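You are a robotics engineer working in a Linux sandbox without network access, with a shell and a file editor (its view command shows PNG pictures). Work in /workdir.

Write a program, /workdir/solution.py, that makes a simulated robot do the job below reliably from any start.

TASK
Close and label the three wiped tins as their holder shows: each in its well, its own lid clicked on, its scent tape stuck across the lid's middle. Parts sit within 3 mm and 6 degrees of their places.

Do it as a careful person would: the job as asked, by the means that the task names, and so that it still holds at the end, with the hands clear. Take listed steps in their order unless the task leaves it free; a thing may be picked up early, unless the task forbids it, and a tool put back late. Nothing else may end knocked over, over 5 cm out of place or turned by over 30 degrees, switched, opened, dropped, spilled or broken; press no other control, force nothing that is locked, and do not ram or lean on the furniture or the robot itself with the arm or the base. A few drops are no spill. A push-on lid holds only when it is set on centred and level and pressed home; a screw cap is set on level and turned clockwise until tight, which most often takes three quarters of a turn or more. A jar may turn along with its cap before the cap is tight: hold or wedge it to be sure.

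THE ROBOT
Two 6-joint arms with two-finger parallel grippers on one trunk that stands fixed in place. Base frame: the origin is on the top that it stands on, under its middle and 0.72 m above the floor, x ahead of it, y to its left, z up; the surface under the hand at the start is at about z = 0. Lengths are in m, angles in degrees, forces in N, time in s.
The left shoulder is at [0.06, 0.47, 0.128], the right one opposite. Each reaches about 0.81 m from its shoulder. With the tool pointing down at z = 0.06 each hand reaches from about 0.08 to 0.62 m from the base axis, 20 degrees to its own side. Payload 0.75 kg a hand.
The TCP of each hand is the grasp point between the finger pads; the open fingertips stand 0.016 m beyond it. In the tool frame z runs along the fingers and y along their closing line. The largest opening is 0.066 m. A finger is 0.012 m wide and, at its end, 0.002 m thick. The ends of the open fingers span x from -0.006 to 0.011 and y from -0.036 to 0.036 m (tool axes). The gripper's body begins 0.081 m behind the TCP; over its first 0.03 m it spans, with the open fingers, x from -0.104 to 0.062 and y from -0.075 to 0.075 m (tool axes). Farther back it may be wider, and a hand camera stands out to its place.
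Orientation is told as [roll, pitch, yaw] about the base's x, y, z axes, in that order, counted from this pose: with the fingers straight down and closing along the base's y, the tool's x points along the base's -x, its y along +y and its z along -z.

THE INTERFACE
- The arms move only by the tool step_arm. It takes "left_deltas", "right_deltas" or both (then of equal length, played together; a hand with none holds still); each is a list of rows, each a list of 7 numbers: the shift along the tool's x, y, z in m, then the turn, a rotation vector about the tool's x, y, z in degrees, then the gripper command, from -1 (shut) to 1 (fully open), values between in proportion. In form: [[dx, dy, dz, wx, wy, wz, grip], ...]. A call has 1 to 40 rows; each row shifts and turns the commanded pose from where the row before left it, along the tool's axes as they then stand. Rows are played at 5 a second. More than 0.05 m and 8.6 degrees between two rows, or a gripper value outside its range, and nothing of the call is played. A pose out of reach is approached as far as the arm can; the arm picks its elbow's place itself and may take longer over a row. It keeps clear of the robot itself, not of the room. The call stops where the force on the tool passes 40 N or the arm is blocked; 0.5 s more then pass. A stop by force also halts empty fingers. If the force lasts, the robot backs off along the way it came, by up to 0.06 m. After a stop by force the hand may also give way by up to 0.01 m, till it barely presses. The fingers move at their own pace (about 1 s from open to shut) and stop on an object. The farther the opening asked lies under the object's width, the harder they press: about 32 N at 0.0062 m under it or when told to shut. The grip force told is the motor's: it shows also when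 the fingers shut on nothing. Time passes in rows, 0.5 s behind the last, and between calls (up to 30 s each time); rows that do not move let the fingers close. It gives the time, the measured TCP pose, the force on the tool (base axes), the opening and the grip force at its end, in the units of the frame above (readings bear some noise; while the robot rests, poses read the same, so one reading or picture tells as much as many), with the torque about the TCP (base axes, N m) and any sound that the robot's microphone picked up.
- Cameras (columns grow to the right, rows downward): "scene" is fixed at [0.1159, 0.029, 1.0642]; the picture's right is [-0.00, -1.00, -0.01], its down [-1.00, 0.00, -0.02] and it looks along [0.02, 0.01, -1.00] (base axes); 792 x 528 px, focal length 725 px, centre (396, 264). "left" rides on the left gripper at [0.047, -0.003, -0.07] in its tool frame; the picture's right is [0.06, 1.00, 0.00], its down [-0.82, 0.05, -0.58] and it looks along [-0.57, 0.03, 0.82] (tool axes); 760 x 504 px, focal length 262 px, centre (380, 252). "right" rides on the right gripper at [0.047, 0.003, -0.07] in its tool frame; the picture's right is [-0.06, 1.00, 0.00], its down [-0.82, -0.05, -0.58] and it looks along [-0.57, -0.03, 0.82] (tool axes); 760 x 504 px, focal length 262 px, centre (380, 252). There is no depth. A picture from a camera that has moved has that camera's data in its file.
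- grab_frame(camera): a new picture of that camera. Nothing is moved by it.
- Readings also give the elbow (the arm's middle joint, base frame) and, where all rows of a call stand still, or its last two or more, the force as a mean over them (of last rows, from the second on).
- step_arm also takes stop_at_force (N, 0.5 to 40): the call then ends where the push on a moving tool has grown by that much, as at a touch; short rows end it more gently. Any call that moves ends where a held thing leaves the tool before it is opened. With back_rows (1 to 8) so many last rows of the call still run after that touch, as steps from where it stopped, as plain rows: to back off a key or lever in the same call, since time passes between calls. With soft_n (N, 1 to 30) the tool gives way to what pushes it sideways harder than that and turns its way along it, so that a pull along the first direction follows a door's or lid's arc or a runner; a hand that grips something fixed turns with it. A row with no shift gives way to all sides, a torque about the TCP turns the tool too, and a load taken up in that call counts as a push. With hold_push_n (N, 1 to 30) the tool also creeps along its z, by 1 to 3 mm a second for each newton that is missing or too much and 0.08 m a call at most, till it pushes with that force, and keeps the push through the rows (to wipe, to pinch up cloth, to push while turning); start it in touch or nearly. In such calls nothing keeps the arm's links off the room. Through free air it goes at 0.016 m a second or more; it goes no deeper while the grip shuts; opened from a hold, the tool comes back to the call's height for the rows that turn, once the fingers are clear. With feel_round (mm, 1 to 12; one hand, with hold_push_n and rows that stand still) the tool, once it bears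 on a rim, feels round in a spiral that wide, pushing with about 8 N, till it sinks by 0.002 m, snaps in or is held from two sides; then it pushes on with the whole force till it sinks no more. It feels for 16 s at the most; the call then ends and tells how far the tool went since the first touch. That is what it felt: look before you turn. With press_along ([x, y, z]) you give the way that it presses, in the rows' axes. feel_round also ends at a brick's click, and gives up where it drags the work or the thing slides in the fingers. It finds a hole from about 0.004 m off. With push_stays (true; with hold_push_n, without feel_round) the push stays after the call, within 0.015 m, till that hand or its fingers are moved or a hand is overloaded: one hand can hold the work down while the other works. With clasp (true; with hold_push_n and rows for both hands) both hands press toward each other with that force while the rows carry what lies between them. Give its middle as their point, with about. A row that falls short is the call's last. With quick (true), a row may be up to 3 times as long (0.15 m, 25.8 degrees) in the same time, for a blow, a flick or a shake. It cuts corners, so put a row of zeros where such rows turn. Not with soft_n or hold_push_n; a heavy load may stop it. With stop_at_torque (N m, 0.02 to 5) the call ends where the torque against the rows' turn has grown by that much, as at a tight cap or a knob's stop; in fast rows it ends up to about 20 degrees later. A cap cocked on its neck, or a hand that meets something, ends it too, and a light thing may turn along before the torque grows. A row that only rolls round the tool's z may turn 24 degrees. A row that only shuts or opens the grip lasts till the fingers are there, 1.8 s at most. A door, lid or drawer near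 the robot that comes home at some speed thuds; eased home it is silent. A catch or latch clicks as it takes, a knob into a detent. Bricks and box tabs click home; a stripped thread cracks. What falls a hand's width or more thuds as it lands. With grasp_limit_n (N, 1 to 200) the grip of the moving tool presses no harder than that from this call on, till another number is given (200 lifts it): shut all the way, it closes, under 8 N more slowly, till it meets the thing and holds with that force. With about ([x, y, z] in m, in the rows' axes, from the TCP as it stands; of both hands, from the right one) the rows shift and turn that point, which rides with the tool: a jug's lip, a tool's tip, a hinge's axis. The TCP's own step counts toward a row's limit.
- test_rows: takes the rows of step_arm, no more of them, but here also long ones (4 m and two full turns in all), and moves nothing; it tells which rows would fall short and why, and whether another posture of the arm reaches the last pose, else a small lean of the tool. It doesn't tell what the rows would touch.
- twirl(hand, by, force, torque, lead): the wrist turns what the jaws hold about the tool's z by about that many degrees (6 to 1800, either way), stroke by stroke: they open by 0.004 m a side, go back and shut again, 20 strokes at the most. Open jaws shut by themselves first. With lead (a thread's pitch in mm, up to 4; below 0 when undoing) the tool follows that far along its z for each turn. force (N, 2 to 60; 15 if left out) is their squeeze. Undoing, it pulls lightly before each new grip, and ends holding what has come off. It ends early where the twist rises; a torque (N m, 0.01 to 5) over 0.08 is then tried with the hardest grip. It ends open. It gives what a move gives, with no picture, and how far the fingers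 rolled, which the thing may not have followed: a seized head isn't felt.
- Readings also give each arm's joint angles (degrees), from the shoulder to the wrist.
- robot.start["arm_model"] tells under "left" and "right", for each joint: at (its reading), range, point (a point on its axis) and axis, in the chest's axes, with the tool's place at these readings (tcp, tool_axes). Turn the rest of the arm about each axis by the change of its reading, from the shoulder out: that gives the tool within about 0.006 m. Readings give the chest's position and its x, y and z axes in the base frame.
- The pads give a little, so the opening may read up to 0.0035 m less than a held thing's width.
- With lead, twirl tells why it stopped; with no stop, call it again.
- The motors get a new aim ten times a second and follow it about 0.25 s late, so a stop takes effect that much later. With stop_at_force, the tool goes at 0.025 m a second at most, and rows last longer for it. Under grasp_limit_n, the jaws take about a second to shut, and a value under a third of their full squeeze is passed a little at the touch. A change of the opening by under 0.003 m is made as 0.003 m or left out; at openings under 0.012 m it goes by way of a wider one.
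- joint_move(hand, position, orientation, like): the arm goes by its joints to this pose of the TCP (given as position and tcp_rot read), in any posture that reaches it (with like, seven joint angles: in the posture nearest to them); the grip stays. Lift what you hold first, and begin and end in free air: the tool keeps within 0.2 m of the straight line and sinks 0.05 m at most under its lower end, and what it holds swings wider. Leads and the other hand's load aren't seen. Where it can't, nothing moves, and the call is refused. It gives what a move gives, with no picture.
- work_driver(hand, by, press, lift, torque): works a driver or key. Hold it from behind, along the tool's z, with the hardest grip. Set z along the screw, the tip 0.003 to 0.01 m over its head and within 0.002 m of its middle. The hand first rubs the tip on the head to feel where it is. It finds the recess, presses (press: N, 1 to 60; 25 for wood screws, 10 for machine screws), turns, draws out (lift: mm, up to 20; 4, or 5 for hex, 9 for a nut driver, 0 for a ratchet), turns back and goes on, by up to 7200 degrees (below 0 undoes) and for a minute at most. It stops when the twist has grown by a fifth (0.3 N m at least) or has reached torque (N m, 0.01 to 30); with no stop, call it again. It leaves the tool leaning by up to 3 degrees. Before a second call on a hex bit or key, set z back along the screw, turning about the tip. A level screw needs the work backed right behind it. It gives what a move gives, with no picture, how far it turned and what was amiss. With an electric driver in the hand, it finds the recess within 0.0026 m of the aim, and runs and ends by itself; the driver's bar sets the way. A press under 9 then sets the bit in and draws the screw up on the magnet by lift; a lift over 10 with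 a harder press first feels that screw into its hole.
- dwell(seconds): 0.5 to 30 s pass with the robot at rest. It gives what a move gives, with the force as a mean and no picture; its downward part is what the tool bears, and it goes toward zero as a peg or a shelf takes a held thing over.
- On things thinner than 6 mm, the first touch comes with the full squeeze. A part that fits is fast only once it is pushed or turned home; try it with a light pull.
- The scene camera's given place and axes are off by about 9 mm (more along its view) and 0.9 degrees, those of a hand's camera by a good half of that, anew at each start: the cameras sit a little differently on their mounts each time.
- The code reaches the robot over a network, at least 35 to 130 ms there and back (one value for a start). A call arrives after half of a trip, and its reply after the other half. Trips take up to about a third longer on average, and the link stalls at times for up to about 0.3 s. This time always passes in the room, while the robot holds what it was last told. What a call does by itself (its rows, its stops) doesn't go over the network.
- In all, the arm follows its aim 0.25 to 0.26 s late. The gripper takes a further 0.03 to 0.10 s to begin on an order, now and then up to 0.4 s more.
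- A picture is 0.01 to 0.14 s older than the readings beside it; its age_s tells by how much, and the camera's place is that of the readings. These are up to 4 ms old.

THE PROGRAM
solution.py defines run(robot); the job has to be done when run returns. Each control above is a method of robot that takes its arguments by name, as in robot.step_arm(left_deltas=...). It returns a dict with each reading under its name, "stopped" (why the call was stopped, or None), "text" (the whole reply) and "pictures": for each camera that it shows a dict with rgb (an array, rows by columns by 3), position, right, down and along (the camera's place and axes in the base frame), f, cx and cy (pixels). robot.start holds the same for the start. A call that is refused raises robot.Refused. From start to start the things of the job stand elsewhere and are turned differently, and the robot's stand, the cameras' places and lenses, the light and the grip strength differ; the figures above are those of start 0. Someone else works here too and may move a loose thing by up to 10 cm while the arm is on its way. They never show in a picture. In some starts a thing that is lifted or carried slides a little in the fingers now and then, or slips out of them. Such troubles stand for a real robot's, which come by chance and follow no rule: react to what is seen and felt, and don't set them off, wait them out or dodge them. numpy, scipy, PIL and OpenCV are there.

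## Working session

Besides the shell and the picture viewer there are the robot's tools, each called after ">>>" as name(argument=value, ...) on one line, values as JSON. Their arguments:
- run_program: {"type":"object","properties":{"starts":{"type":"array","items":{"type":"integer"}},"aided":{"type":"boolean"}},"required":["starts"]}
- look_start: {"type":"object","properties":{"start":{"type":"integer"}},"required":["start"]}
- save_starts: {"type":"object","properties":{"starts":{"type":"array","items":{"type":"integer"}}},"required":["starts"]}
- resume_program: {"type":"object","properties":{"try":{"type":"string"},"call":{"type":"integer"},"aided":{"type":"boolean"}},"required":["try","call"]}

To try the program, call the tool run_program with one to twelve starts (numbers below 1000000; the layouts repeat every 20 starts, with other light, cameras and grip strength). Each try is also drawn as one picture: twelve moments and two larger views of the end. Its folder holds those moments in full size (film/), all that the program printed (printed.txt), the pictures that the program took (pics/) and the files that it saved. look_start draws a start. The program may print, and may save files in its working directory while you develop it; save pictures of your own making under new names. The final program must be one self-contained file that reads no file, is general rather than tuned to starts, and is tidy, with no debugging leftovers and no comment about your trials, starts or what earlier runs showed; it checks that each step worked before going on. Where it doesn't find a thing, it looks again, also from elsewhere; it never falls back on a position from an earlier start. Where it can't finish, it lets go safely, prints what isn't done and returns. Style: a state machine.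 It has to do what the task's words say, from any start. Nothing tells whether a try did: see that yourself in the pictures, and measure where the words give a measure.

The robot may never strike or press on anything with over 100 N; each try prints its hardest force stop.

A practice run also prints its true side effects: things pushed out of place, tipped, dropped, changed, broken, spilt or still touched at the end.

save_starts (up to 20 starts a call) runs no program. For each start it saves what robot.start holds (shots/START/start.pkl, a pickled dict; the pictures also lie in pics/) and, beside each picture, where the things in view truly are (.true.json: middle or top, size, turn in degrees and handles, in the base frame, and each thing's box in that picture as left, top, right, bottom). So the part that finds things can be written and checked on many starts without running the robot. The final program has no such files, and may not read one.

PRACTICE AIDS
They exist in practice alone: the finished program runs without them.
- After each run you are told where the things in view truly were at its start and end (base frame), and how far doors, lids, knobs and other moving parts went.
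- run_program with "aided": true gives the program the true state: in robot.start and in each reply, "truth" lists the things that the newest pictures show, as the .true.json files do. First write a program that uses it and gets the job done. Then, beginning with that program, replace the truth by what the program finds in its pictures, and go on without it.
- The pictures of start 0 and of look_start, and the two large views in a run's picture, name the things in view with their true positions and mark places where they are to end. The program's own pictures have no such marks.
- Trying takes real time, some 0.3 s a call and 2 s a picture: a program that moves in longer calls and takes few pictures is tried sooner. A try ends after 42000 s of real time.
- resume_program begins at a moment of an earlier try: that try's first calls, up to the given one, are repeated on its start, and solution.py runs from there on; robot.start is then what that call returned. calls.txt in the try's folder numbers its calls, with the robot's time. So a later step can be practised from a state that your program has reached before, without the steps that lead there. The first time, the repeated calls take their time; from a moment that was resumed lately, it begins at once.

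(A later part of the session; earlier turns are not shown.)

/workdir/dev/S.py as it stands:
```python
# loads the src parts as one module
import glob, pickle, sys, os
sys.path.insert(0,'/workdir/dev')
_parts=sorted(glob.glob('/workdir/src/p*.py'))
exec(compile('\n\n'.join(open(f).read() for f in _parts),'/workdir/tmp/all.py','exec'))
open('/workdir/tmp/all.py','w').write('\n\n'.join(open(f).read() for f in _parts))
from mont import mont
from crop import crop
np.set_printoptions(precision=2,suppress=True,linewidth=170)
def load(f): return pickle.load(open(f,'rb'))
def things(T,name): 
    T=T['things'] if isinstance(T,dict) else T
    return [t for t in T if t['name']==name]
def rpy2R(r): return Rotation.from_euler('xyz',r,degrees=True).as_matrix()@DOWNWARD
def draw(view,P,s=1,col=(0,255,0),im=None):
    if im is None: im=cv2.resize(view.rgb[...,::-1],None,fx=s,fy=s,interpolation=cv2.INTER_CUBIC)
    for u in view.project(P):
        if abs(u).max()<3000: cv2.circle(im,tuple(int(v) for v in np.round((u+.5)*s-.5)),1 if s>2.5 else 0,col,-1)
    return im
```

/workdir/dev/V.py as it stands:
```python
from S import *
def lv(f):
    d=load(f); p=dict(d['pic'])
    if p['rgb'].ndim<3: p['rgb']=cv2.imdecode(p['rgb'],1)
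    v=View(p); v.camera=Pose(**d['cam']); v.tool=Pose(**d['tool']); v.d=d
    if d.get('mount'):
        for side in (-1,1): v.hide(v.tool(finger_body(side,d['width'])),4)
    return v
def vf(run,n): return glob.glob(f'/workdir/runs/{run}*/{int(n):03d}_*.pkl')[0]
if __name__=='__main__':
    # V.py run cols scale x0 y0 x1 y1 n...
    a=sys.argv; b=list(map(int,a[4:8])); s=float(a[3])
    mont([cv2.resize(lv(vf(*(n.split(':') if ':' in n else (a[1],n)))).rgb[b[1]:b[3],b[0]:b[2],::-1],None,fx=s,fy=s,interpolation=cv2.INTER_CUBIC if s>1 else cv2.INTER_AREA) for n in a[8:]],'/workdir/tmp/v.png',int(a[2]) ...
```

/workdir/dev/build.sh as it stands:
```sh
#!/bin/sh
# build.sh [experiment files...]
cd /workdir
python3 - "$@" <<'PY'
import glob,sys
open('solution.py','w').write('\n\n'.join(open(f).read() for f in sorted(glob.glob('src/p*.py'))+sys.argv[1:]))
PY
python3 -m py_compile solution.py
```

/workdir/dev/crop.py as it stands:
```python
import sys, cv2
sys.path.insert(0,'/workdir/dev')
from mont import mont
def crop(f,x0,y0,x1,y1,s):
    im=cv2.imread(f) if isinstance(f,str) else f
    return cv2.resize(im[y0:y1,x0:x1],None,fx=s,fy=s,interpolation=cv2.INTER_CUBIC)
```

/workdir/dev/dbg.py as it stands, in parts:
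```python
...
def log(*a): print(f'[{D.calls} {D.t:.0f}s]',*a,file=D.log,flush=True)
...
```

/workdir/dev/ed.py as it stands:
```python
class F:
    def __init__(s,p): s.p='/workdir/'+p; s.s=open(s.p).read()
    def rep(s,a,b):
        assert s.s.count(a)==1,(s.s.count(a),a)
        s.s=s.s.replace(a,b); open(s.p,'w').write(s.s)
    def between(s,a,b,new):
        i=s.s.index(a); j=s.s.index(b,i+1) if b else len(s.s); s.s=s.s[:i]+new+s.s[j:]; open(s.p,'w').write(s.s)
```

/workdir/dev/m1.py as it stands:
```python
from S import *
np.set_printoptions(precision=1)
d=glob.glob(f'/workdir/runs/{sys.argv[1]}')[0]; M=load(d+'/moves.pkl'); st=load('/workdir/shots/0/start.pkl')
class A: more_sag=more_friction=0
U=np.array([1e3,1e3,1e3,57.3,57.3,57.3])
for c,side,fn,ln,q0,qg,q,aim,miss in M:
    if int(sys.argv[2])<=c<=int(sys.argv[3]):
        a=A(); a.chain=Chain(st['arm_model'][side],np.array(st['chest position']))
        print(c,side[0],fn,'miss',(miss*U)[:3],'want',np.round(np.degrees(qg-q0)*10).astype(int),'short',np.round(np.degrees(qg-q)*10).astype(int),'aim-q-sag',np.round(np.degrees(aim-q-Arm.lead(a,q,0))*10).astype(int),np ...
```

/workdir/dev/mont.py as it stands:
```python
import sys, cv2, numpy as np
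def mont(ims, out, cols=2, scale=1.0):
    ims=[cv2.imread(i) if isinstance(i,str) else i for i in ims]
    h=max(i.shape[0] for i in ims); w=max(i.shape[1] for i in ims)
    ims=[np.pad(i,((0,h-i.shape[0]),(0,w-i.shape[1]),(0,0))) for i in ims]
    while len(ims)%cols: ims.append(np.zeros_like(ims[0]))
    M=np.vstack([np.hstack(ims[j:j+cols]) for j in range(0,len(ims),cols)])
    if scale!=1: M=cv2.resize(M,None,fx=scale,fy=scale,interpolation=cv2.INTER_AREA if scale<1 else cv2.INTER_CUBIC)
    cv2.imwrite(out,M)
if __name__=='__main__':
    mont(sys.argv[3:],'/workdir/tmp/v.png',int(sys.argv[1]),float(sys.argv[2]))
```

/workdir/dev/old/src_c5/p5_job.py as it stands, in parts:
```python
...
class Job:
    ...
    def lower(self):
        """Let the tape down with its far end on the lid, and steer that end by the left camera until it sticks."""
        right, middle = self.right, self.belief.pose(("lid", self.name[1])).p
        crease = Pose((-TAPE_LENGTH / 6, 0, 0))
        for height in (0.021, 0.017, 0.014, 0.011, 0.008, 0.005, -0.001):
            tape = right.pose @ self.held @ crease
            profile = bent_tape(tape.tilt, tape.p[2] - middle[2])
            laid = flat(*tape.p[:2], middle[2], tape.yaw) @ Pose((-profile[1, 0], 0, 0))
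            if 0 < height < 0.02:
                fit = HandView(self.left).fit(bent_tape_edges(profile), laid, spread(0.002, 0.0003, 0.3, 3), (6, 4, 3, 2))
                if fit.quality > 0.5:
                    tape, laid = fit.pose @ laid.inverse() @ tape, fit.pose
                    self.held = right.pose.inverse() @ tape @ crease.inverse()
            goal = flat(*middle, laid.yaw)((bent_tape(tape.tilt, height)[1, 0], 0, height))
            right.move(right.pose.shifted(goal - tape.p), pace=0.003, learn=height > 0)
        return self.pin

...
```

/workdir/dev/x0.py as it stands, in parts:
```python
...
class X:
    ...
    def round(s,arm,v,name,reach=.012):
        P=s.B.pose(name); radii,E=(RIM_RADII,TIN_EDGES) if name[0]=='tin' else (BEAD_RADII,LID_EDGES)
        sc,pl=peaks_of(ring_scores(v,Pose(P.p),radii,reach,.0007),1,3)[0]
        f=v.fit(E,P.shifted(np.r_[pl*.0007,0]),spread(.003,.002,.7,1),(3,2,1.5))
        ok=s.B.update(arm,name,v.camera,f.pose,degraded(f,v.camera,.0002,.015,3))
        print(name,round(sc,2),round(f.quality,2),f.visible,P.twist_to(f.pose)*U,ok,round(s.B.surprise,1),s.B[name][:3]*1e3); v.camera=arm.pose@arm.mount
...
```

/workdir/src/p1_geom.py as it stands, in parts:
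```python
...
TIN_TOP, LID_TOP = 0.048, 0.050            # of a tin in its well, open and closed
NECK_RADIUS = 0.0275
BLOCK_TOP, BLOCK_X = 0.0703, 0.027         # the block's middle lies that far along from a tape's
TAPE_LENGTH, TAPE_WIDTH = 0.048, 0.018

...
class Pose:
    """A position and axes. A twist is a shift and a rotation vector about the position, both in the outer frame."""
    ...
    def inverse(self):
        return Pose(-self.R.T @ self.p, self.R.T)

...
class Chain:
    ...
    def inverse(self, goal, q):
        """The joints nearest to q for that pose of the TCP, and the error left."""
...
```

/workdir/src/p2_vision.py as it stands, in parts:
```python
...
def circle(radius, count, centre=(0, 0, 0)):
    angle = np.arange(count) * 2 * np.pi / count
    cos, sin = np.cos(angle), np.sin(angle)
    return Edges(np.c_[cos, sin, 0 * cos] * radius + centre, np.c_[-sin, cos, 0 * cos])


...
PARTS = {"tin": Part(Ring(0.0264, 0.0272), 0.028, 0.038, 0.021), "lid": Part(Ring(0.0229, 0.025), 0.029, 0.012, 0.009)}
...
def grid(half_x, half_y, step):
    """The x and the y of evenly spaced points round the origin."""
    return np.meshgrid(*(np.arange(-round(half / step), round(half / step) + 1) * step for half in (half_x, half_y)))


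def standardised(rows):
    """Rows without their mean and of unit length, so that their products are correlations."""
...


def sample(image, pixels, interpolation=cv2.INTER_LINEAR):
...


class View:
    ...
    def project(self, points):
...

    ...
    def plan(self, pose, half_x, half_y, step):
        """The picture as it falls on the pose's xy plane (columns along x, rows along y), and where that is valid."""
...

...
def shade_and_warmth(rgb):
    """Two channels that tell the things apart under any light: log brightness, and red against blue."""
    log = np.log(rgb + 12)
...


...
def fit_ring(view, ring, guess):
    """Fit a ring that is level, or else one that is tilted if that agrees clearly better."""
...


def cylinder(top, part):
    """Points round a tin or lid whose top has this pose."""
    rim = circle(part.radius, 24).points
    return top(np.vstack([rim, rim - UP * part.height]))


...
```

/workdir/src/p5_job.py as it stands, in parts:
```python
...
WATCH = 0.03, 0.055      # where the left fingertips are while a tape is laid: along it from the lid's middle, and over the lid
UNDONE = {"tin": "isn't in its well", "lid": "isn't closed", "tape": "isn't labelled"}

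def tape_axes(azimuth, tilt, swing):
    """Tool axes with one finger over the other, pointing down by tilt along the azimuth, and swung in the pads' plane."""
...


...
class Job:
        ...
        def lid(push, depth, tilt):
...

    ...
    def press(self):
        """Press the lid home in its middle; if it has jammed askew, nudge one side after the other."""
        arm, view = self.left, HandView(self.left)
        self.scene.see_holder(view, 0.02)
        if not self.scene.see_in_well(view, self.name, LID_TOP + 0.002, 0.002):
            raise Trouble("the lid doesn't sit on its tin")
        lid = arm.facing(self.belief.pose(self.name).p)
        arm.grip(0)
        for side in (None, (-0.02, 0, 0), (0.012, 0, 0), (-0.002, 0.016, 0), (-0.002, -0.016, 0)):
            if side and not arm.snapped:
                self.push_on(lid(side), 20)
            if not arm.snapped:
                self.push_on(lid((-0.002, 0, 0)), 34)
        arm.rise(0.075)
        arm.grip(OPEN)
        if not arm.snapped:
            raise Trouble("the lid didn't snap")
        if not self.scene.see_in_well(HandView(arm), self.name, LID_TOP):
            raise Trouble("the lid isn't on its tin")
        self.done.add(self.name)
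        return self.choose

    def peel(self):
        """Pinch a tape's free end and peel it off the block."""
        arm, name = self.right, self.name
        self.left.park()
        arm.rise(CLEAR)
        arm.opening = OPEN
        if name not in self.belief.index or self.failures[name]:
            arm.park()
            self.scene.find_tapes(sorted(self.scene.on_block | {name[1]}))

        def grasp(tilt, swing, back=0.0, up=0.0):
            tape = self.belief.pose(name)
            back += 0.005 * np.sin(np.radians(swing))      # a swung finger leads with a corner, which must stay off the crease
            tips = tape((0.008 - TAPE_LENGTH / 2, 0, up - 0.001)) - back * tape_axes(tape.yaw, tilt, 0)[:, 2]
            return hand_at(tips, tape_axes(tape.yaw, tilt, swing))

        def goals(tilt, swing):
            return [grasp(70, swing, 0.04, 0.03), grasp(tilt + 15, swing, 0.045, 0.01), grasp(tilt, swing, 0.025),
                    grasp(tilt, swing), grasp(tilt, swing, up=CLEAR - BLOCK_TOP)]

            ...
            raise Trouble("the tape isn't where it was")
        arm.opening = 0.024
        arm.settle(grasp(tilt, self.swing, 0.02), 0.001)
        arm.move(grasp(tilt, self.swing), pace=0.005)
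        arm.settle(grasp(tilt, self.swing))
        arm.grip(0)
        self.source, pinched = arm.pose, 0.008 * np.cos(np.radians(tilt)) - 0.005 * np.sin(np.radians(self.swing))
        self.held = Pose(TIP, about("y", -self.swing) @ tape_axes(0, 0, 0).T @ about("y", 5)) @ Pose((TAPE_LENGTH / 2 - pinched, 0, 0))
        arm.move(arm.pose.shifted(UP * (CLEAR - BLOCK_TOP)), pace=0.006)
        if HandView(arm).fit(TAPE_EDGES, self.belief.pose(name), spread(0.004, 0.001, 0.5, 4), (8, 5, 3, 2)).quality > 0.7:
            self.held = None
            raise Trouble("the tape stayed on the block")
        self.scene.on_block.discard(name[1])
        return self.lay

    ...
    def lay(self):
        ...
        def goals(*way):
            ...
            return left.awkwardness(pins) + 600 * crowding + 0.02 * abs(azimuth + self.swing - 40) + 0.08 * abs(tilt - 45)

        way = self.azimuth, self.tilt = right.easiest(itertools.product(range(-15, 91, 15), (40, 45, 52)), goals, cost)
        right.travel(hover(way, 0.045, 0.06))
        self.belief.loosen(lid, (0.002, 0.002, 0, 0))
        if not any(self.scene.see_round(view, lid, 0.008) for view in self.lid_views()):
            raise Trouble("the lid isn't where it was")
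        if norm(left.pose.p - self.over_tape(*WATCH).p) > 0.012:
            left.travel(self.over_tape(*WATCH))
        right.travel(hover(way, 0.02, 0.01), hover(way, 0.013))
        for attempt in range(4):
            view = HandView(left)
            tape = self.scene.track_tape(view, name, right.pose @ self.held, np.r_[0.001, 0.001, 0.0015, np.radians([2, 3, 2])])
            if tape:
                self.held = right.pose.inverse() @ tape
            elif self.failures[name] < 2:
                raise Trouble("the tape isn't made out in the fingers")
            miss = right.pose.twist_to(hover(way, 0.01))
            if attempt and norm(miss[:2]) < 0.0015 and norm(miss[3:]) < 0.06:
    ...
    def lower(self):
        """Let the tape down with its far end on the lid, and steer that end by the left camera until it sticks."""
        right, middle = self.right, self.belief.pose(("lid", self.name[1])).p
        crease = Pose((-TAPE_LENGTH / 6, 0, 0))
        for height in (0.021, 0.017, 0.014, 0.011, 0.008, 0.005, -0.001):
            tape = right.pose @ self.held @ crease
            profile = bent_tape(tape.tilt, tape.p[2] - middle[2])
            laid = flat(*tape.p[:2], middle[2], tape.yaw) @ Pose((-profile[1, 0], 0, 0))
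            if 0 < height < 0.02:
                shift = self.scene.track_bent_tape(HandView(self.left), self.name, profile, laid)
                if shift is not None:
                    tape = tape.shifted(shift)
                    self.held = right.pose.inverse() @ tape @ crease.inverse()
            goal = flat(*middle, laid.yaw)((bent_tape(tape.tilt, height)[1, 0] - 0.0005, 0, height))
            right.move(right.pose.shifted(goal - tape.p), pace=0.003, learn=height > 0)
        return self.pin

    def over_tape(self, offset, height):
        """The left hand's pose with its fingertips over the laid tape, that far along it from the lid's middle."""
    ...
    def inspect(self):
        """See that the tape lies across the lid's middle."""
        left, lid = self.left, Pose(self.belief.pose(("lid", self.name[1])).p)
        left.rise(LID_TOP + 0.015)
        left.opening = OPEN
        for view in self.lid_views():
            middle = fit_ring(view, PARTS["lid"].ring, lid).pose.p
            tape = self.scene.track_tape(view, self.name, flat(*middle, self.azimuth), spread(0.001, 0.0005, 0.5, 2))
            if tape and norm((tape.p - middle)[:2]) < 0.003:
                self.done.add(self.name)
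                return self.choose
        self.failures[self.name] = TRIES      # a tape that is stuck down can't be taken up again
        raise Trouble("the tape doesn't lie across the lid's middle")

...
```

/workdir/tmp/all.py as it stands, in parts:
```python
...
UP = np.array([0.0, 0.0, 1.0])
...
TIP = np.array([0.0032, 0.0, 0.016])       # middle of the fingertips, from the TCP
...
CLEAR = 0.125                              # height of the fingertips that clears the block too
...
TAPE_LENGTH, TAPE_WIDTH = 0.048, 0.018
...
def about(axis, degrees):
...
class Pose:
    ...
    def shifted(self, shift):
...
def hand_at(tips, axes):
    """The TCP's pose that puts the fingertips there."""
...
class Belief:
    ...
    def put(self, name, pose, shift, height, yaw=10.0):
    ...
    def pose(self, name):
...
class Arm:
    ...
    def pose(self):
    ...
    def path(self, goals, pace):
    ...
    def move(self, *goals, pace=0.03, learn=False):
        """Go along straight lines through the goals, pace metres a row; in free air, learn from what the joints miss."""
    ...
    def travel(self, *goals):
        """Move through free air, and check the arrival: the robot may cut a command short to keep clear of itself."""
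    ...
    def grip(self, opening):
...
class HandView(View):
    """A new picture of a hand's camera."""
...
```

View /workdir/tmp/v.png

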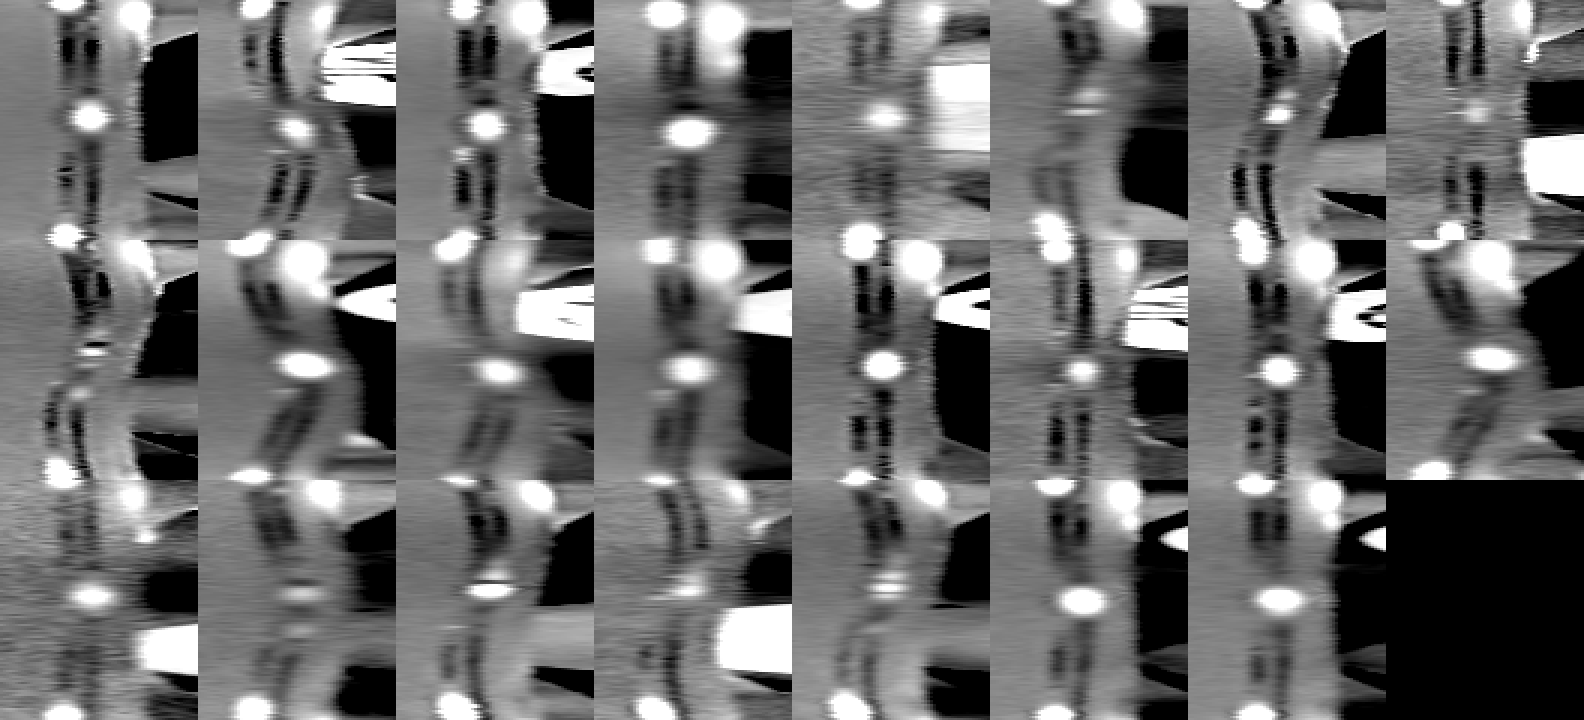

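```bash
cd /workdir && cat > /tmp/e.py <<'E'
import sys; sys.path.insert(0,'/workdir/dev')
from ed import F
v=F('src/p2_vision.py')
v.rep('''def cylinder(top''','''def groove_middle(view, guess):
    """The exact middle of a level lid's top near the guess, by the dark lines of its groove; None if they aren't there."""
    step, half = 0.0002, 0.038
    shade = shade_and_warmth(view.plan(Pose(guess), half, half, step)[0])[..., 0]
    radii = np.arange(0.021, 0.0267, 0.0003)
    template = standardised(-sum(np.exp(-0.5 * ((radii - line) / 0.0006) ** 2) for line in GROOVE_LINES))
    spokes = (circle(1, 180).points[:, None, :2] * radii[:, None]).reshape(-1, 2)
    best = np.zeros(2)
    for reach, pace in ((0.008, 0.0005), (0.0008, 0.0001)):
        shifts = best + np.dstack(grid(reach, reach, pace)).reshape(-1, 2)
        sectors = sample(shade, (spokes + shifts[:, None] + half) / step).reshape(len(shifts), 45, 4, -1).mean(2)
        scores = np.square(np.maximum(standardised(sectors) @ template, 0)).mean(1)
        best = shifts[scores.argmax()]
    groove_middle.score=scores.max()
    return guess + (*best, 0) if scores.max() > 0.2 else None


def cylinder(top''')
g=F('src/p1_geom.py')
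g.rep('NECK_RADIUS = 0.0275\n','NECK_RADIUS = 0.0275\nGROOVE_LINES = 0.02345, 0.02505            # radii of the two dark lines on a lid\n')
E
python3 /tmp/e.py; cd dev; cat > m29.py <<'E'
from V import *
np.set_printoptions(precision=1,suppress=True)
A=np.arange(120)*2*np.pi/120; Rr=np.arange(.019,.0321,.0002)
def polar(v,c,img):
    P=c+np.stack([np.outer(np.cos(A),Rr),np.outer(np.sin(A),Rr),np.zeros((len(A),len(Rr)))],-1); return sample(img,v.project(P),cv2.INTER_CUBIC)
ims=[]
fs=sorted(sum((glob.glob(f'/workdir/runs/{r}_*/*lay_<genexpr>.pkl') for r in sys.argv[1:]),[]))
for f in fs:
    v=lv(f); lid=v.d['belief']['lid',v.d['name'][1]][:3]; img=np.log(v.rgb.astype(np.float32).mean(2)+12)
    c=groove_middle(v,lid); sc=groove_middle.score; out=''
    if c is None: print(f,sc); continue
    n=int(os.path.basename(f)[:3])
    for k in (1,5):
        g=glob.glob(os.path.dirname(f)+'/%03d_l*.pkl'%(n+k))
        if g:
            w=lv(g[0]); old=w.d['belief']['lid',v.d['name'][1]][:3]; old=v.camera(w.camera.inverse()(old)); w.camera=v.camera; c2=groove_middle(w,lid); out+=f' | {None if c2 is None else (c2-c)[:2]*1e3} {groove_middle.score:.2f}'
    bad=[]
    for o in ((.013,0,0),(0,-.03,0)): groove_middle(v,lid+o); bad.append(groove_middle.score)
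    print(f[14:30],v.d['name'][1],'%.2f'%sc,(c-lid)[:2]*1e3,'old fit off',(old-c)*1e3,out,'false %.2f'%max(bad))
    a0=int(round(np.arctan2(*(v.camera.p-c)[1::-1])/(2*np.pi)*120))
    p=np.roll(polar(v,c,img),-a0,0); p=p-p[:,:8].mean(); im=cv2.resize(np.clip(128+p*300,0,255).astype(np.uint8),(132,180),interpolation=cv2.INTER_NEAREST); ims.append(cv2.cvtColor(im,8))
mont(ims,'/workdir/tmp/v.png',12)
E
time python3 m29.py 037 038
```

```text
037_start10/062_ 0 0.53 [-0.2 -1. ] old fit off [-0.1  0.4  0.2]  | [-0.1  0.2] 0.27 | [-0.2  0. ] 0.35 false 0.23
037_start10/078_ 1 0.48 [0.3 0.1] old fit off [-0.3 -0.1  0.3]  | [-0.2  1.8] 0.35 | [0.  0.3] 0.40 false 0.20
037_start10/092_ 2 0.56 [ 1.1 -0.6] old fit off [-0.3  0.2  0.4]  | [-0.6  1.8] 0.31 | [0. 0.] 0.42 false 0.21
037_start11/049_ 0 0.46 [0.2 1.5] old fit off [ 0.1  0.2 -0.1]  | [ 0.  -0.1] 0.31 | [ 0.  -0.1] 0.39 false 0.24
037_start11/063_ 1 0.46 [-0.6  1. ] old fit off [-0.1  0.1 -0.1]  | [0.  0.2] 0.37 | [-0.1  0.3] 0.43 false 0.18
037_start11/077_ 2 0.52 [-0.7 -0.2] old fit off [0.  0.5 0.4]  | [-0.2 -0.2] 0.33 | [-0.1  0.1] 0.44 false 0.23
037_start13/049_ 0 0.36 [-2.1  1.8] old fit off [ 0.2 -0.1 -0.1]  | [0.  1.6] 0.29 | [ 0.1 -0.2] 0.35 false 0.27
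037_start13/063_ 1 0.32 [-1.1  0.7] old fit off [0.  0.1 0.1]  | [0. 0.] 0.35 | [0.  0.2] 0.31 false 0.18
037_start13/077_ 2 0.44 [-0.9  0.2] old fit off [-0.2  0.1  0.1]  | [-0.5  1.7] 0.31 | [0. 0.] 0.31 false 0.27
037_start17/049_ 0 0.39 [-1.6  1.2] old fit off [ 0.3 -0.2 -0.3]  | [ 0.2 -0.3] 0.32 | [-0.1  1.4] 0.29 false 0.16
037_start17/063_ 1 0.35 [-1.2  0.3] old fit off [-0.2 -0.5  0.8]  | [ 0.2 -0.4] 0.28 | [ 0.3 -0.4] 0.30 false 0.16
037_start17/077_ 2 0.39 [-0.4  0.2] old fit off [-0.  0.  0.]  | [-0.3  1.6] 0.29 | [0.  0.2] 0.34 false 0.27
037_start18/049_ 0 0.51 [-0.2  1.3] old fit off [ 0.1  0.3 -0.3]  | [-0.3  1.6] 0.34 | [-0.1  0.2] 0.43 false 0.23
037_start18/063_ 1 0.51 [-0.2 -0.2] old fit off [-0.2  0.6  0.2]  | [-0.4  1.6] 0.33 | [0.  0.2] 0.49 false 0.19
037_start18/077_ 2 0.56 [0.1 0.4] old fit off [ 0.   0.1 -0.5]  | [ 0.  -0.2] 0.40 | [0.  0.3] 0.43 false 0.28
037_start6/049_l 0 0.43 [-1.5  0.5] old fit off [-0.2  0.4 -0.4]  | [-0.2  1.7] 0.29 | [-0.2  0.3] 0.36 false 0.20
037_start6/063_l 1 0.37 [-1.2  1.7] old fit off [ 0.1 -0.1 -0.5]  | [ 0.2 -0.1] 0.30 | [ 0.1 -0.1] 0.33 false 0.20
037_start6/077_l 2 0.47 [0.  1.3] old fit off [-0.   0.  -0.4]  | [-0.3  1.7] 0.30 | [-0.1  0.2] 0.36 false 0.28
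038_start1/049_l 0 0.52 [-1.1 -0.2] old fit off [-0.1  0.3 -0. ]  | [-0.1  0.3] 0.37 | [-0.1  0.4] 0.39 false 0.18
038_start1/063_l 1 0.43 [-0.4  0.1] old fit off [-0.1  0.   0.2]  | [0.  0.1] 0.30 | [0.1 0.3] 0.41 false 0.21
038_start1/077_l 2 0.47 [-0.6  0.7] old fit off [-0.2  0.2  0. ]  | [-0.1  0.1] 0.30 | [0.  0.1] 0.43 false 0.23
038_start10/052_ 0 0.51 [-0.4 -1.1] old fit off [-0.1  0.2  0.2]  | [-0.2  0.1] 0.36 | [-0.1  0.1] 0.41 false 0.24
038_start10/066_ 1 0.49 [-0.1 -0.7] old fit off [-0.  -0.2  0.3]  | [ 0.  -0.3] 0.33 | [0.  0.1] 0.40 false 0.20
038_start10/080_ 2 0.49 [-0.2  0.7] old fit off [-0.   0.9 -1.2]  | [-0.3  2.6] 0.33 | [-0.2  1. ] 0.38 false 0.22
038_start14/052_ 0 0.44 [-1.   0.7] old fit off [ 0.2 -0.1 -0.1]  | [ 0.1 -0.3] 0.28 | [0.  0.2] 0.38 false 0.18
038_start14/066_ 1 0.46 [-0.8  0.5] old fit off [0.1 0.1 0.3]  | [ 0.1 -0.1] 0.37 | [0.2 0. ] 0.40 false 0.19
038_start14/080_ 2 0.41 [-0.2  0.7] old fit off [-0.2 -0.1 -0. ]  | [-0.3  1.5] 0.29 | [-0.1  0.3] 0.40 false 0.24
038_start15/049_ 0 0.54 [-0.4 -0.6] old fit off [-0.5  0.3 -0.2]  | [-0.3  0.2] 0.40 | [-0.2  0.2] 0.50 false 0.25
038_start15/063_ 1 0.54 [-0.5 -0.6] old fit off [-0.1 -0.   0. ]  | [0.  0.1] 0.38 | [0.1 0.2] 0.43 false 0.24
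038_start15/077_ 2 0.53 [-0.3 -0.1] old fit off [-0.2 -0.  -0.4]  | [0. 0.] 0.39 | [0.1 0.1] 0.48 false 0.22
038_start16/049_ 0 0.52 [-0.3 -0.4] old fit off [0.3 0.8 0.1]  | [-0.1  0.2] 0.38 | [0.  0.3] 0.44 false 0.23
038_start16/063_ 1 0.46 [ 0.1 -1.4] old fit off [0.  0.3 0.5]  | [-0.1 -0.1] 0.37 | [-0.1  0. ] 0.27 false 0.22
038_start16/079_ 2 0.55 [0.2 0.5] old fit off [ 0.   0.1 -0.1]  | [0.  0.1] 0.34 | [0.1 0.4] 0.40 false 0.23
038_start18/049_ 0 0.54 [-0.5  1. ] old fit off [0.  0.1 0.1]  | [-0.3  1.6] 0.33 | [0.2 0.4] 0.49 false 0.22
038_start18/063_ 1 0.49 [-0.8  0. ] old fit off [-0.2  0.5  0.1]  | [-0.1  0.1] 0.39 | [0.  0.4] 0.49 false 0.17
038_start18/077_ 2 0.55 [-0.5 -0.3] old fit off [-0.3 -0.1 -0.3]  | [-0.1 -0.3] 0.33 | [ 0.1 -0.1] 0.41 false 0.26
038_start7/049_l 0 0.49 [-0.3  0.2] old fit off [ 0.1  0.1 -0. ]  | [-0.6  1.6] 0.39 | [0.1 0. ] 0.39 false 0.19
038_start7/063_l 1 0.44 [-0.7  0.1] old fit off [1.7 0.4 0.4]  | [-0.6  2. ] 0.34 | [-0.2  0.8] 0.43 false 0.20
038_start7/077_l 2 0.47 [-1.1  1.2] old fit off [ 0.2 -0.2 -0.8]  | [0.  0.1] 0.41 false 0.22
038_start7/080_l 2 0.55 [-0.6  0.4] old fit off [ 0.4 -2.4 -0.5]  | [-0.1  0.2] 0.51 | [ 0.4 -2.1] 0.52 false 0.25
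038_start7/083_l 2 0.54 [-0.6  0.8] old fit off [-0.   0.4  0.1]  | [0.  0.3] 0.51 | [0.1 0.4] 0.44 false 0.24
real	0m39.389s
user	0m35.708s
sys	0m7.898s
```

View /workdir/tmp/v.png

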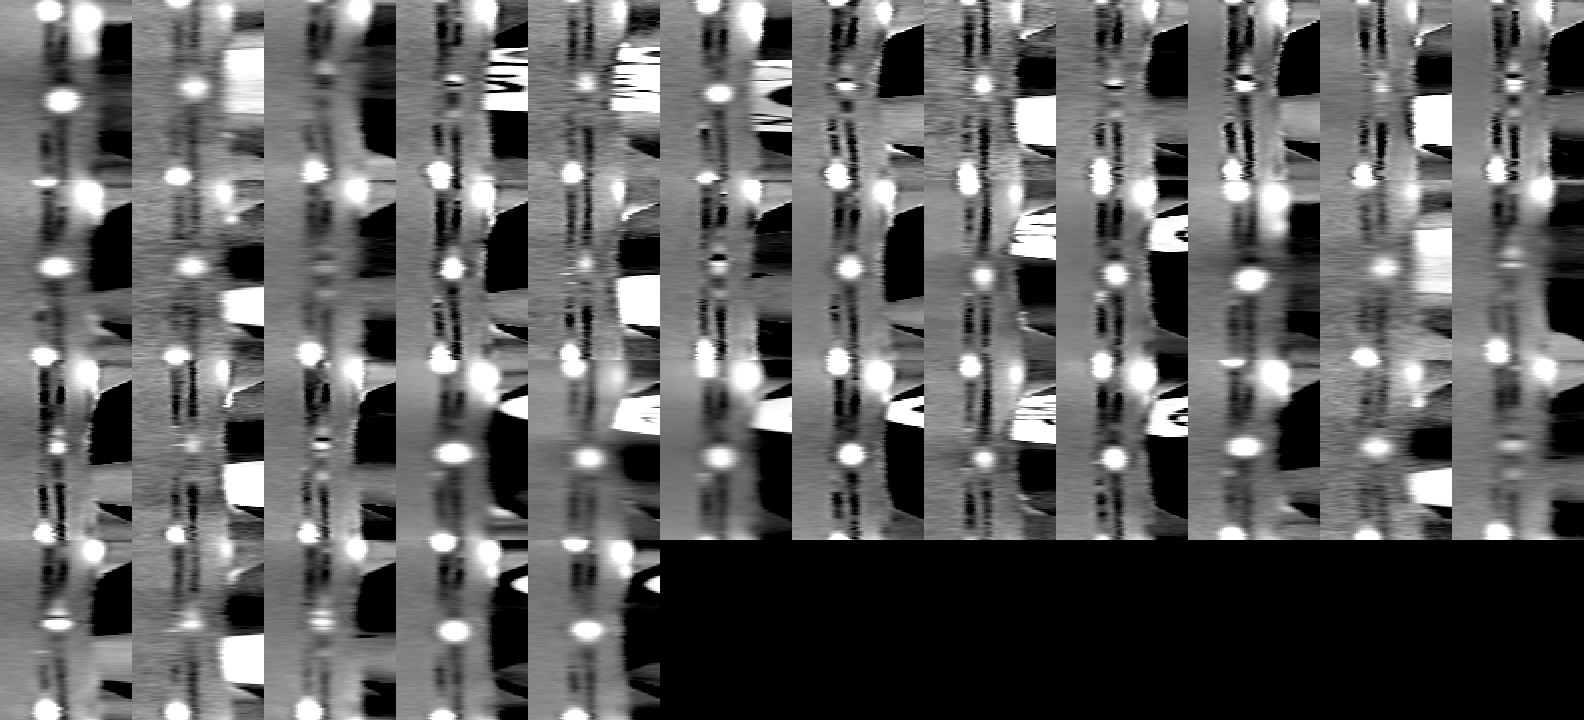

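```bash
cd /workdir/dev && python3 m1.py 038_start10 381 398; cat > m30.py <<'E'
from S import *
np.set_printoptions(precision=2,suppress=True); X=[];Q=[];W=[]
for d in sorted(sum((glob.glob(f'/workdir/runs/{r}_*') for r in sys.argv[1:]),[])):
    M=load(d+'/moves.pkl')
    for f in sorted(glob.glob(d+'/state_*_pin.pkl')):
        s=load(f); J=s['job']; c=s['calls']; m=[m for m in M if m[0]<=c and m[2]=='lower'][-7:]
        R=about('z',J['azimuth']); X.append([-x[8][:3]@R*1e3 for x in m]); Q.append([np.degrees(x[5]-x[6]) for x in m]); W.append([np.degrees(x[5]-x[4]) for x in m])
X,Q,W=map(np.array,(X,Q,W)); print(X.mean(0).T); print(X.std(0).T)
for k in range(3): print('autocorr',np.corrcoef(X[:,:5,k].ravel(),X[:,1:6,k].ravel())[0,1])
print('joint short sd',Q[:,1:6].std((0,1)),'want |mean|',abs(W[:,1:6]).mean((0,1)))
for j in range(6):
    w=W[:,1:6,j].ravel(); q=Q[:,1:6,j].ravel(); 
    print(j,[f'{lo}..{hi}: n{((w>lo)&(w<=hi)).sum()} {q[(w>lo)&(w<=hi)].mean():.2f}+-{q[(w>lo)&(w<=hi)].std():.2f}' for lo,hi in((-9,-.3),(-.3,-.06),(-.06,.06),(.06,.3),(.3,9)) if ((w>lo)&(w<=hi)).sum()>2])
E
python3 m30.py 035 037 038
```

```text
382 r settle miss [-2.4  0.1  0.5] want [ 0  7 -6 14  7 12] short [ 1 -2  0 10  1 -5] aim-q-sag [ 0 10 -5  9  4 -5] [ 77  21  94 -32  30 -58]
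383 r settle miss [ 0.6  0.2 -1.4] want [ 1 -2  0 10  1 -5] short [ 0  2  0 -3 -1  4] aim-q-sag [  1 -11  -1   1   2  -1] [ 77  21  94 -31  30 -59]
384 r settle miss [-0.1 -0.7 -1.3] want [ 0  2  0 -3 -1  4] short [-1  0  0  5  1 -3] aim-q-sag [-2 11 -1  3  1 -4] [ 77  21  93 -32  30 -58]
386 r lower miss [-1.7  0.3 -0.4] want [  1   3  35 -35 -31  41] short [ 1  0  0  7 -1 -2] aim-q-sag [ 0 11  2  7  0 -5] [ 77  21  97 -36  27 -54]
388 r lower miss [ 0.1 -0.3 -0.6] want [  3   0  10 -12  -6  16] short [-1  0  1  4 -3 -4] aim-q-sag [ 0 -1  3  7 -2 -8] [ 78  21  98 -38  27 -52]
390 r lower miss [ 1.1 -0.   0.3] want [ 0  0  7 -8 -6  9] short [-1  0  0 -2 -1  4] aim-q-sag [-2 -1  3  2 -2 -1] [ 78  21  98 -38  26 -52]
392 r lower miss [-1.   0.1  0.4] want [-1  1  3 -5 -4  5] short [ 1 -1 -1  6  2 -9] aim-q-sag [ -3  10   2  10   1 -12] [ 78  22  99 -39  25 -50]
394 r lower miss [-0.9  0.2 -0.2] want [ 1  1  5 -7 -4  9] short [ 0  0  1  3 -2 -5] aim-q-sag [  1  10   3   9  -2 -11] [ 78  22  99 -40  25 -49]
396 r lower miss [-0.4  0.3  0.1] want [ 2  2  4 -9 -3 11] short [ 0  0 -1  3  0 -2] aim-q-sag [ 1 10  2 10 -1 -8] [ 78  22 100 -42  25 -48]
397 r lower miss [-0.1 -0.2 -1.5] want [  1   5   5 -14  -7  16] short [ 0  1  1 -2 -2  2] aim-q-sag [ 1 11  4  5 -3 -4] [ 78  22 100 -43  24 -46]
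[[-0.24 -0.14 -0.12 -0.06  0.02  0.04  0.73]
 [-0.08 -0.02 -0.04 -0.1  -0.09  0.03  0.09]
 [-0.32  0.16 -0.26 -0.13  0.2  -0.02  1.84]]
[[0.64 0.69 0.55 0.59 0.52 0.48 0.67]
 [0.71 0.68 0.81 0.62 0.57 0.48 0.5 ]
 [1.21 1.01 1.1  0.83 0.86 0.91 1.56]]
autocorr 0.19862262838271255
autocorr 0.10920287270162617
autocorr 0.0646220063129349
joint short sd [0.08 0.1  0.23 0.46 0.23 0.5 ] want |mean| [0.1  0.17 0.63 0.81 0.49 0.94]
0 ['-9..-0.3: n4 -0.08+-0.02', '-0.3..-0.06: n72 0.01+-0.11', '-0.06..0.06: n102 -0.00+-0.05', '0.06..0.3: n89 -0.00+-0.07', '0.3..9: n8 0.01+-0.14']
1 ['-9..-0.3: n20 0.02+-0.19', '-0.3..-0.06: n41 0.03+-0.12', '-0.06..0.06: n56 0.01+-0.05', '0.06..0.3: n142 0.01+-0.09', '0.3..9: n16 -0.01+-0.08']
2 ['-0.3..-0.06: n5 -0.01+-0.12', '-0.06..0.06: n6 -0.05+-0.09', '0.06..0.3: n41 -0.06+-0.17', '0.3..9: n222 -0.02+-0.24']
3 ['-9..-0.3: n120 0.09+-0.48', '-0.3..-0.06: n22 0.08+-0.25', '-0.06..0.06: n20 0.01+-0.23', '0.06..0.3: n24 0.03+-0.24', '0.3..9: n89 0.03+-0.55']
4 ['-9..-0.3: n199 0.02+-0.24', '-0.3..-0.06: n69 0.04+-0.17', '-0.06..0.06: n4 -0.17+-0.35', '0.06..0.3: n3 -0.08+-0.08']
5 ['-9..-0.3: n98 -0.04+-0.59', '-0.3..-0.06: n17 -0.00+-0.27', '-0.06..0.06: n17 0.00+-0.24', '0.06..0.3: n17 -0.00+-0.19', '0.3..9: n126 -0.06+-0.51']
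```

```bash
cd /workdir && cat > /tmp/e.py <<'E'
import sys; sys.path.insert(0,'/workdir/dev')
from ed import F
v=F('src/p2_vision.py')
v.between('def groove_middle','def cylinder(top','''def groove_middle(view, guess):
    """The exact middle of a level lid's top, within a few millimetres of the guess, by the dark lines of its groove."""
    step, half = 0.0002, 0.034
    shade = shade_and_warmth(view.plan(Pose(guess), half, half, step)[0])[..., 0]
    radii = np.arange(0.021, 0.0267, 0.0003)
    template = standardised(-sum(np.exp(-0.5 * ((radii - radius) / 0.0006) ** 2) for radius in GROOVE_LINES))
    spokes = (circle(1, 180).points[:, None, :2] * radii[:, None]).reshape(-1, 2)
    best = np.zeros(2)
    for reach, pace in ((0.004, 0.0005), (0.0008, 0.0001)):
        shifts = best + np.dstack(grid(reach, reach, pace)).reshape(-1, 2)
        sectors = sample(shade, (spokes + shifts[:, None] + half) / step).reshape(len(shifts), 45, 4, -1).mean(2)
        best = shifts[np.square(np.maximum(standardised(sectors) @ template, 0)).sum(1).argmax()]
    return guess + (*best, 0)


''')
j=F('src/p5_job.py')
j.rep('[1, 0] - 0.0005, 0, height','[1, 0], 0, height')
j.rep('''            left.travel(self.over_tape(*WATCH))
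        right.travel''','''            left.travel(self.over_tape(*WATCH))
        self.belief.put(lid, Pose(groove_middle(HandView(left), self.belief.pose(lid).p)), 0.0005, 0.0003)
        right.travel''')
j.rep('''        left, lid = self.left, Pose(self.belief.pose(("lid", self.name[1])).p)
''','''        left, lid = self.left, self.belief.pose(("lid", self.name[1]))
''')
j.rep('middle = fit_ring(view, PARTS["lid"].ring, lid).pose.p','middle = groove_middle(view, lid.p)')
j.between('''        def grasp(tilt, swing, back''','''        def goals(tilt, swing)''','''        def grasp(tilt, swing, back=0.0, up=0.0, bent=False):
            crease = self.belief.pose(name) @ CREASE
            back += 0.005 * np.sin(np.radians(swing))      # a swung finger leads with a corner, which must stay off the crease
            tips = crease.p if bent else crease((-0.008, 0, up - 0.001))
            return hand_at(tips - back * tape_axes(crease.yaw, tilt, 0)[:, 2], tape_axes(crease.yaw, tilt, swing))

''')
j.between('''        arm.grip(0)
        self.source, pinched''','''        arm.move(arm.pose.shifted(UP * (CLEAR''','''        arm.grip(0.014)
        arm.move(grasp(tilt, self.swing, 0.009, bent=True), pace=0.003)      # pinched unbent, the tape may be flicked away
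        arm.grip(0)
        self.source, to_crease = arm.pose, 0.009 + 0.005 * np.sin(np.radians(self.swing))
        along = Pose(TIP, about("y", -self.swing) @ tape_axes(0, 0, 0).T @ about("y", 5))
        self.held = along @ Pose((to_crease, 0, 0)) @ CREASE.inverse()
''')
j.rep('''        crease = Pose((-TAPE_LENGTH / 6, 0, 0))
''','')
j.rep('self.held @ crease\n','self.held @ CREASE\n')
j.rep('tape @ crease.inverse()','tape @ CREASE.inverse()')
j.rep('''UNDONE =''','''CREASE = Pose((-TAPE_LENGTH / 6, 0, 0))      # where a tape that is held by its end bends, from its middle
UNDONE =''')
j.rep('"""Pinch a tape\'s free end and peel it off the block."""','"""Bend a tape\'s free end up with the lower finger, pinch it, and peel the tape off the block."""')
E
python3 /tmp/e.py; echo "RESUME='/workdir/runs/038_start7/state_0344_peel.pkl'" > dev/x2.py; dev/build.sh dev/dbg.py dev/x2.py; sed -n 343,346p runs/038_start7/calls.txt
```

```text
343 443.9 s step_arm
344 444.0 s grab_frame
345 445.6 s step_arm
346 446.6 s step_arm
```

>>> resume_program(try="038_start7", call=344, aided=true)

```text
start 7: the program ran to its end; ended at 641 s after 144 calls; force stops 0; side effects: none; picture: runs/039_start7/film.png
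truly, at the start (base frame, m): tin holder middle [0.21, 0.055, 0.011], turned -90.0 degrees; wiped tin middle [0.293, 0.337, 0.023], turned -91.0 degrees; scent tape middle [0.201, -0.215, 0.07], turned -1.0 degrees; wiped tin middle [0.292, 0.261, 0.023], turned -91.0 degrees; scent tape middle [0.207, -0.119, 0.07], turned -8.0 degrees; wiped tin middle [0.294, 0.413, 0.023], turned -91.0 degrees; scent tape middle [0.204, -0.167, 0.07], turned -3.0 degrees; push lid middle [0.212, 0.262, 0.01], turned -91.0 degrees; push lid middle [0.214, 0.414, 0.01], turned -91.0 degrees; push lid middle [0.213, 0.338, 0.01], turned -91.0 degrees; crumpled tissue middle [0.305, 0.174, 0.009], its own corners [[0.278, 0.21, 0.006], [0.284, 0.147, 0.0], [0.332, 0.144, 0.0], [0.326, 0.199, 0.001]], 61% lying open; wooden stick middle [0.484, 0.103, 0.046], turned -108.0 degrees; scale power button middle [0.407, 0.017, 0.024], slid to -0.0 (shut 0.0, open 0.001); scale tare button middle [0.41, 0.0, 0.024], slid to -0.0 (shut 0.0, open 0.001); wooden stick middle [0.486, 0.178, 0.046], turned -148.0 degrees; lighter button middle [0.417, 0.19, 0.006], slid to -0.0 (shut 0.0, open 0.004)
truly, at the end (base frame, m): tin holder middle [0.21, 0.055, 0.011], turned -90.0 degrees; wiped tin middle [0.225, 0.135, 0.029], turned -109.0 degrees; scent tape middle [0.225, 0.134, 0.05], turned 90.0 degrees; wiped tin middle [0.224, 0.055, 0.029], turned -148.0 degrees; scent tape middle [0.225, 0.056, 0.05], turned 84.0 degrees; wiped tin middle [0.224, -0.026, 0.029], turned -141.0 degrees; scent tape middle [0.223, -0.025, 0.05], turned 94.0 degrees; push lid middle [0.225, 0.135, 0.044], turned -108.0 degrees; push lid middle [0.224, 0.055, 0.044], turned -117.0 degrees; push lid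 middle [0.224, -0.026, 0.044], turned -142.0 degrees; fresh tissue middle [0.279, -0.45, 0.001], its own corners [[0.23, -0.395, 0.001], [0.22, -0.494, 0.0], [0.323, -0.505, 0.0], [0.332, -0.406, 0.0]], 100% lying open; enamel tray middle [0.253, 0.337, 0.005], turned -91.0 degrees; spoon middle [0.29, -0.335, 0.009], turned 6.0 degrees; tin lid middle [0.445, -0.45, 0.049], turned -50.0 degrees; probe thermometer middle [0.451, 0.38, 0.009], turned 22.0 degrees; empty tin middle [0.445, -0.45, 0.027], turned -50.0 degrees
truly, parts that move: scale power button slides from 0 (shut) to 1 (open) mm: -0 at the start, -0 to -0 on the way, -0 at the end; scale tare button slides from 0 (shut) to 1 (open) mm: -0 at the start, -0 to -0 on the way, -0 at the end; lighter button slides from 0 (shut) to 4 (open) mm: -0 at the start, -0 to -0 on the way, -0 at the end; thermometer power button slides from 0 (shut) to 1 (open) mm: -0 at the start, -0 to -0 on the way, -0 at the end; scale light button slides from 0 (shut) to 1 (open) mm: -0 at the start, -0 to -0 on the way, -0 at the end
```

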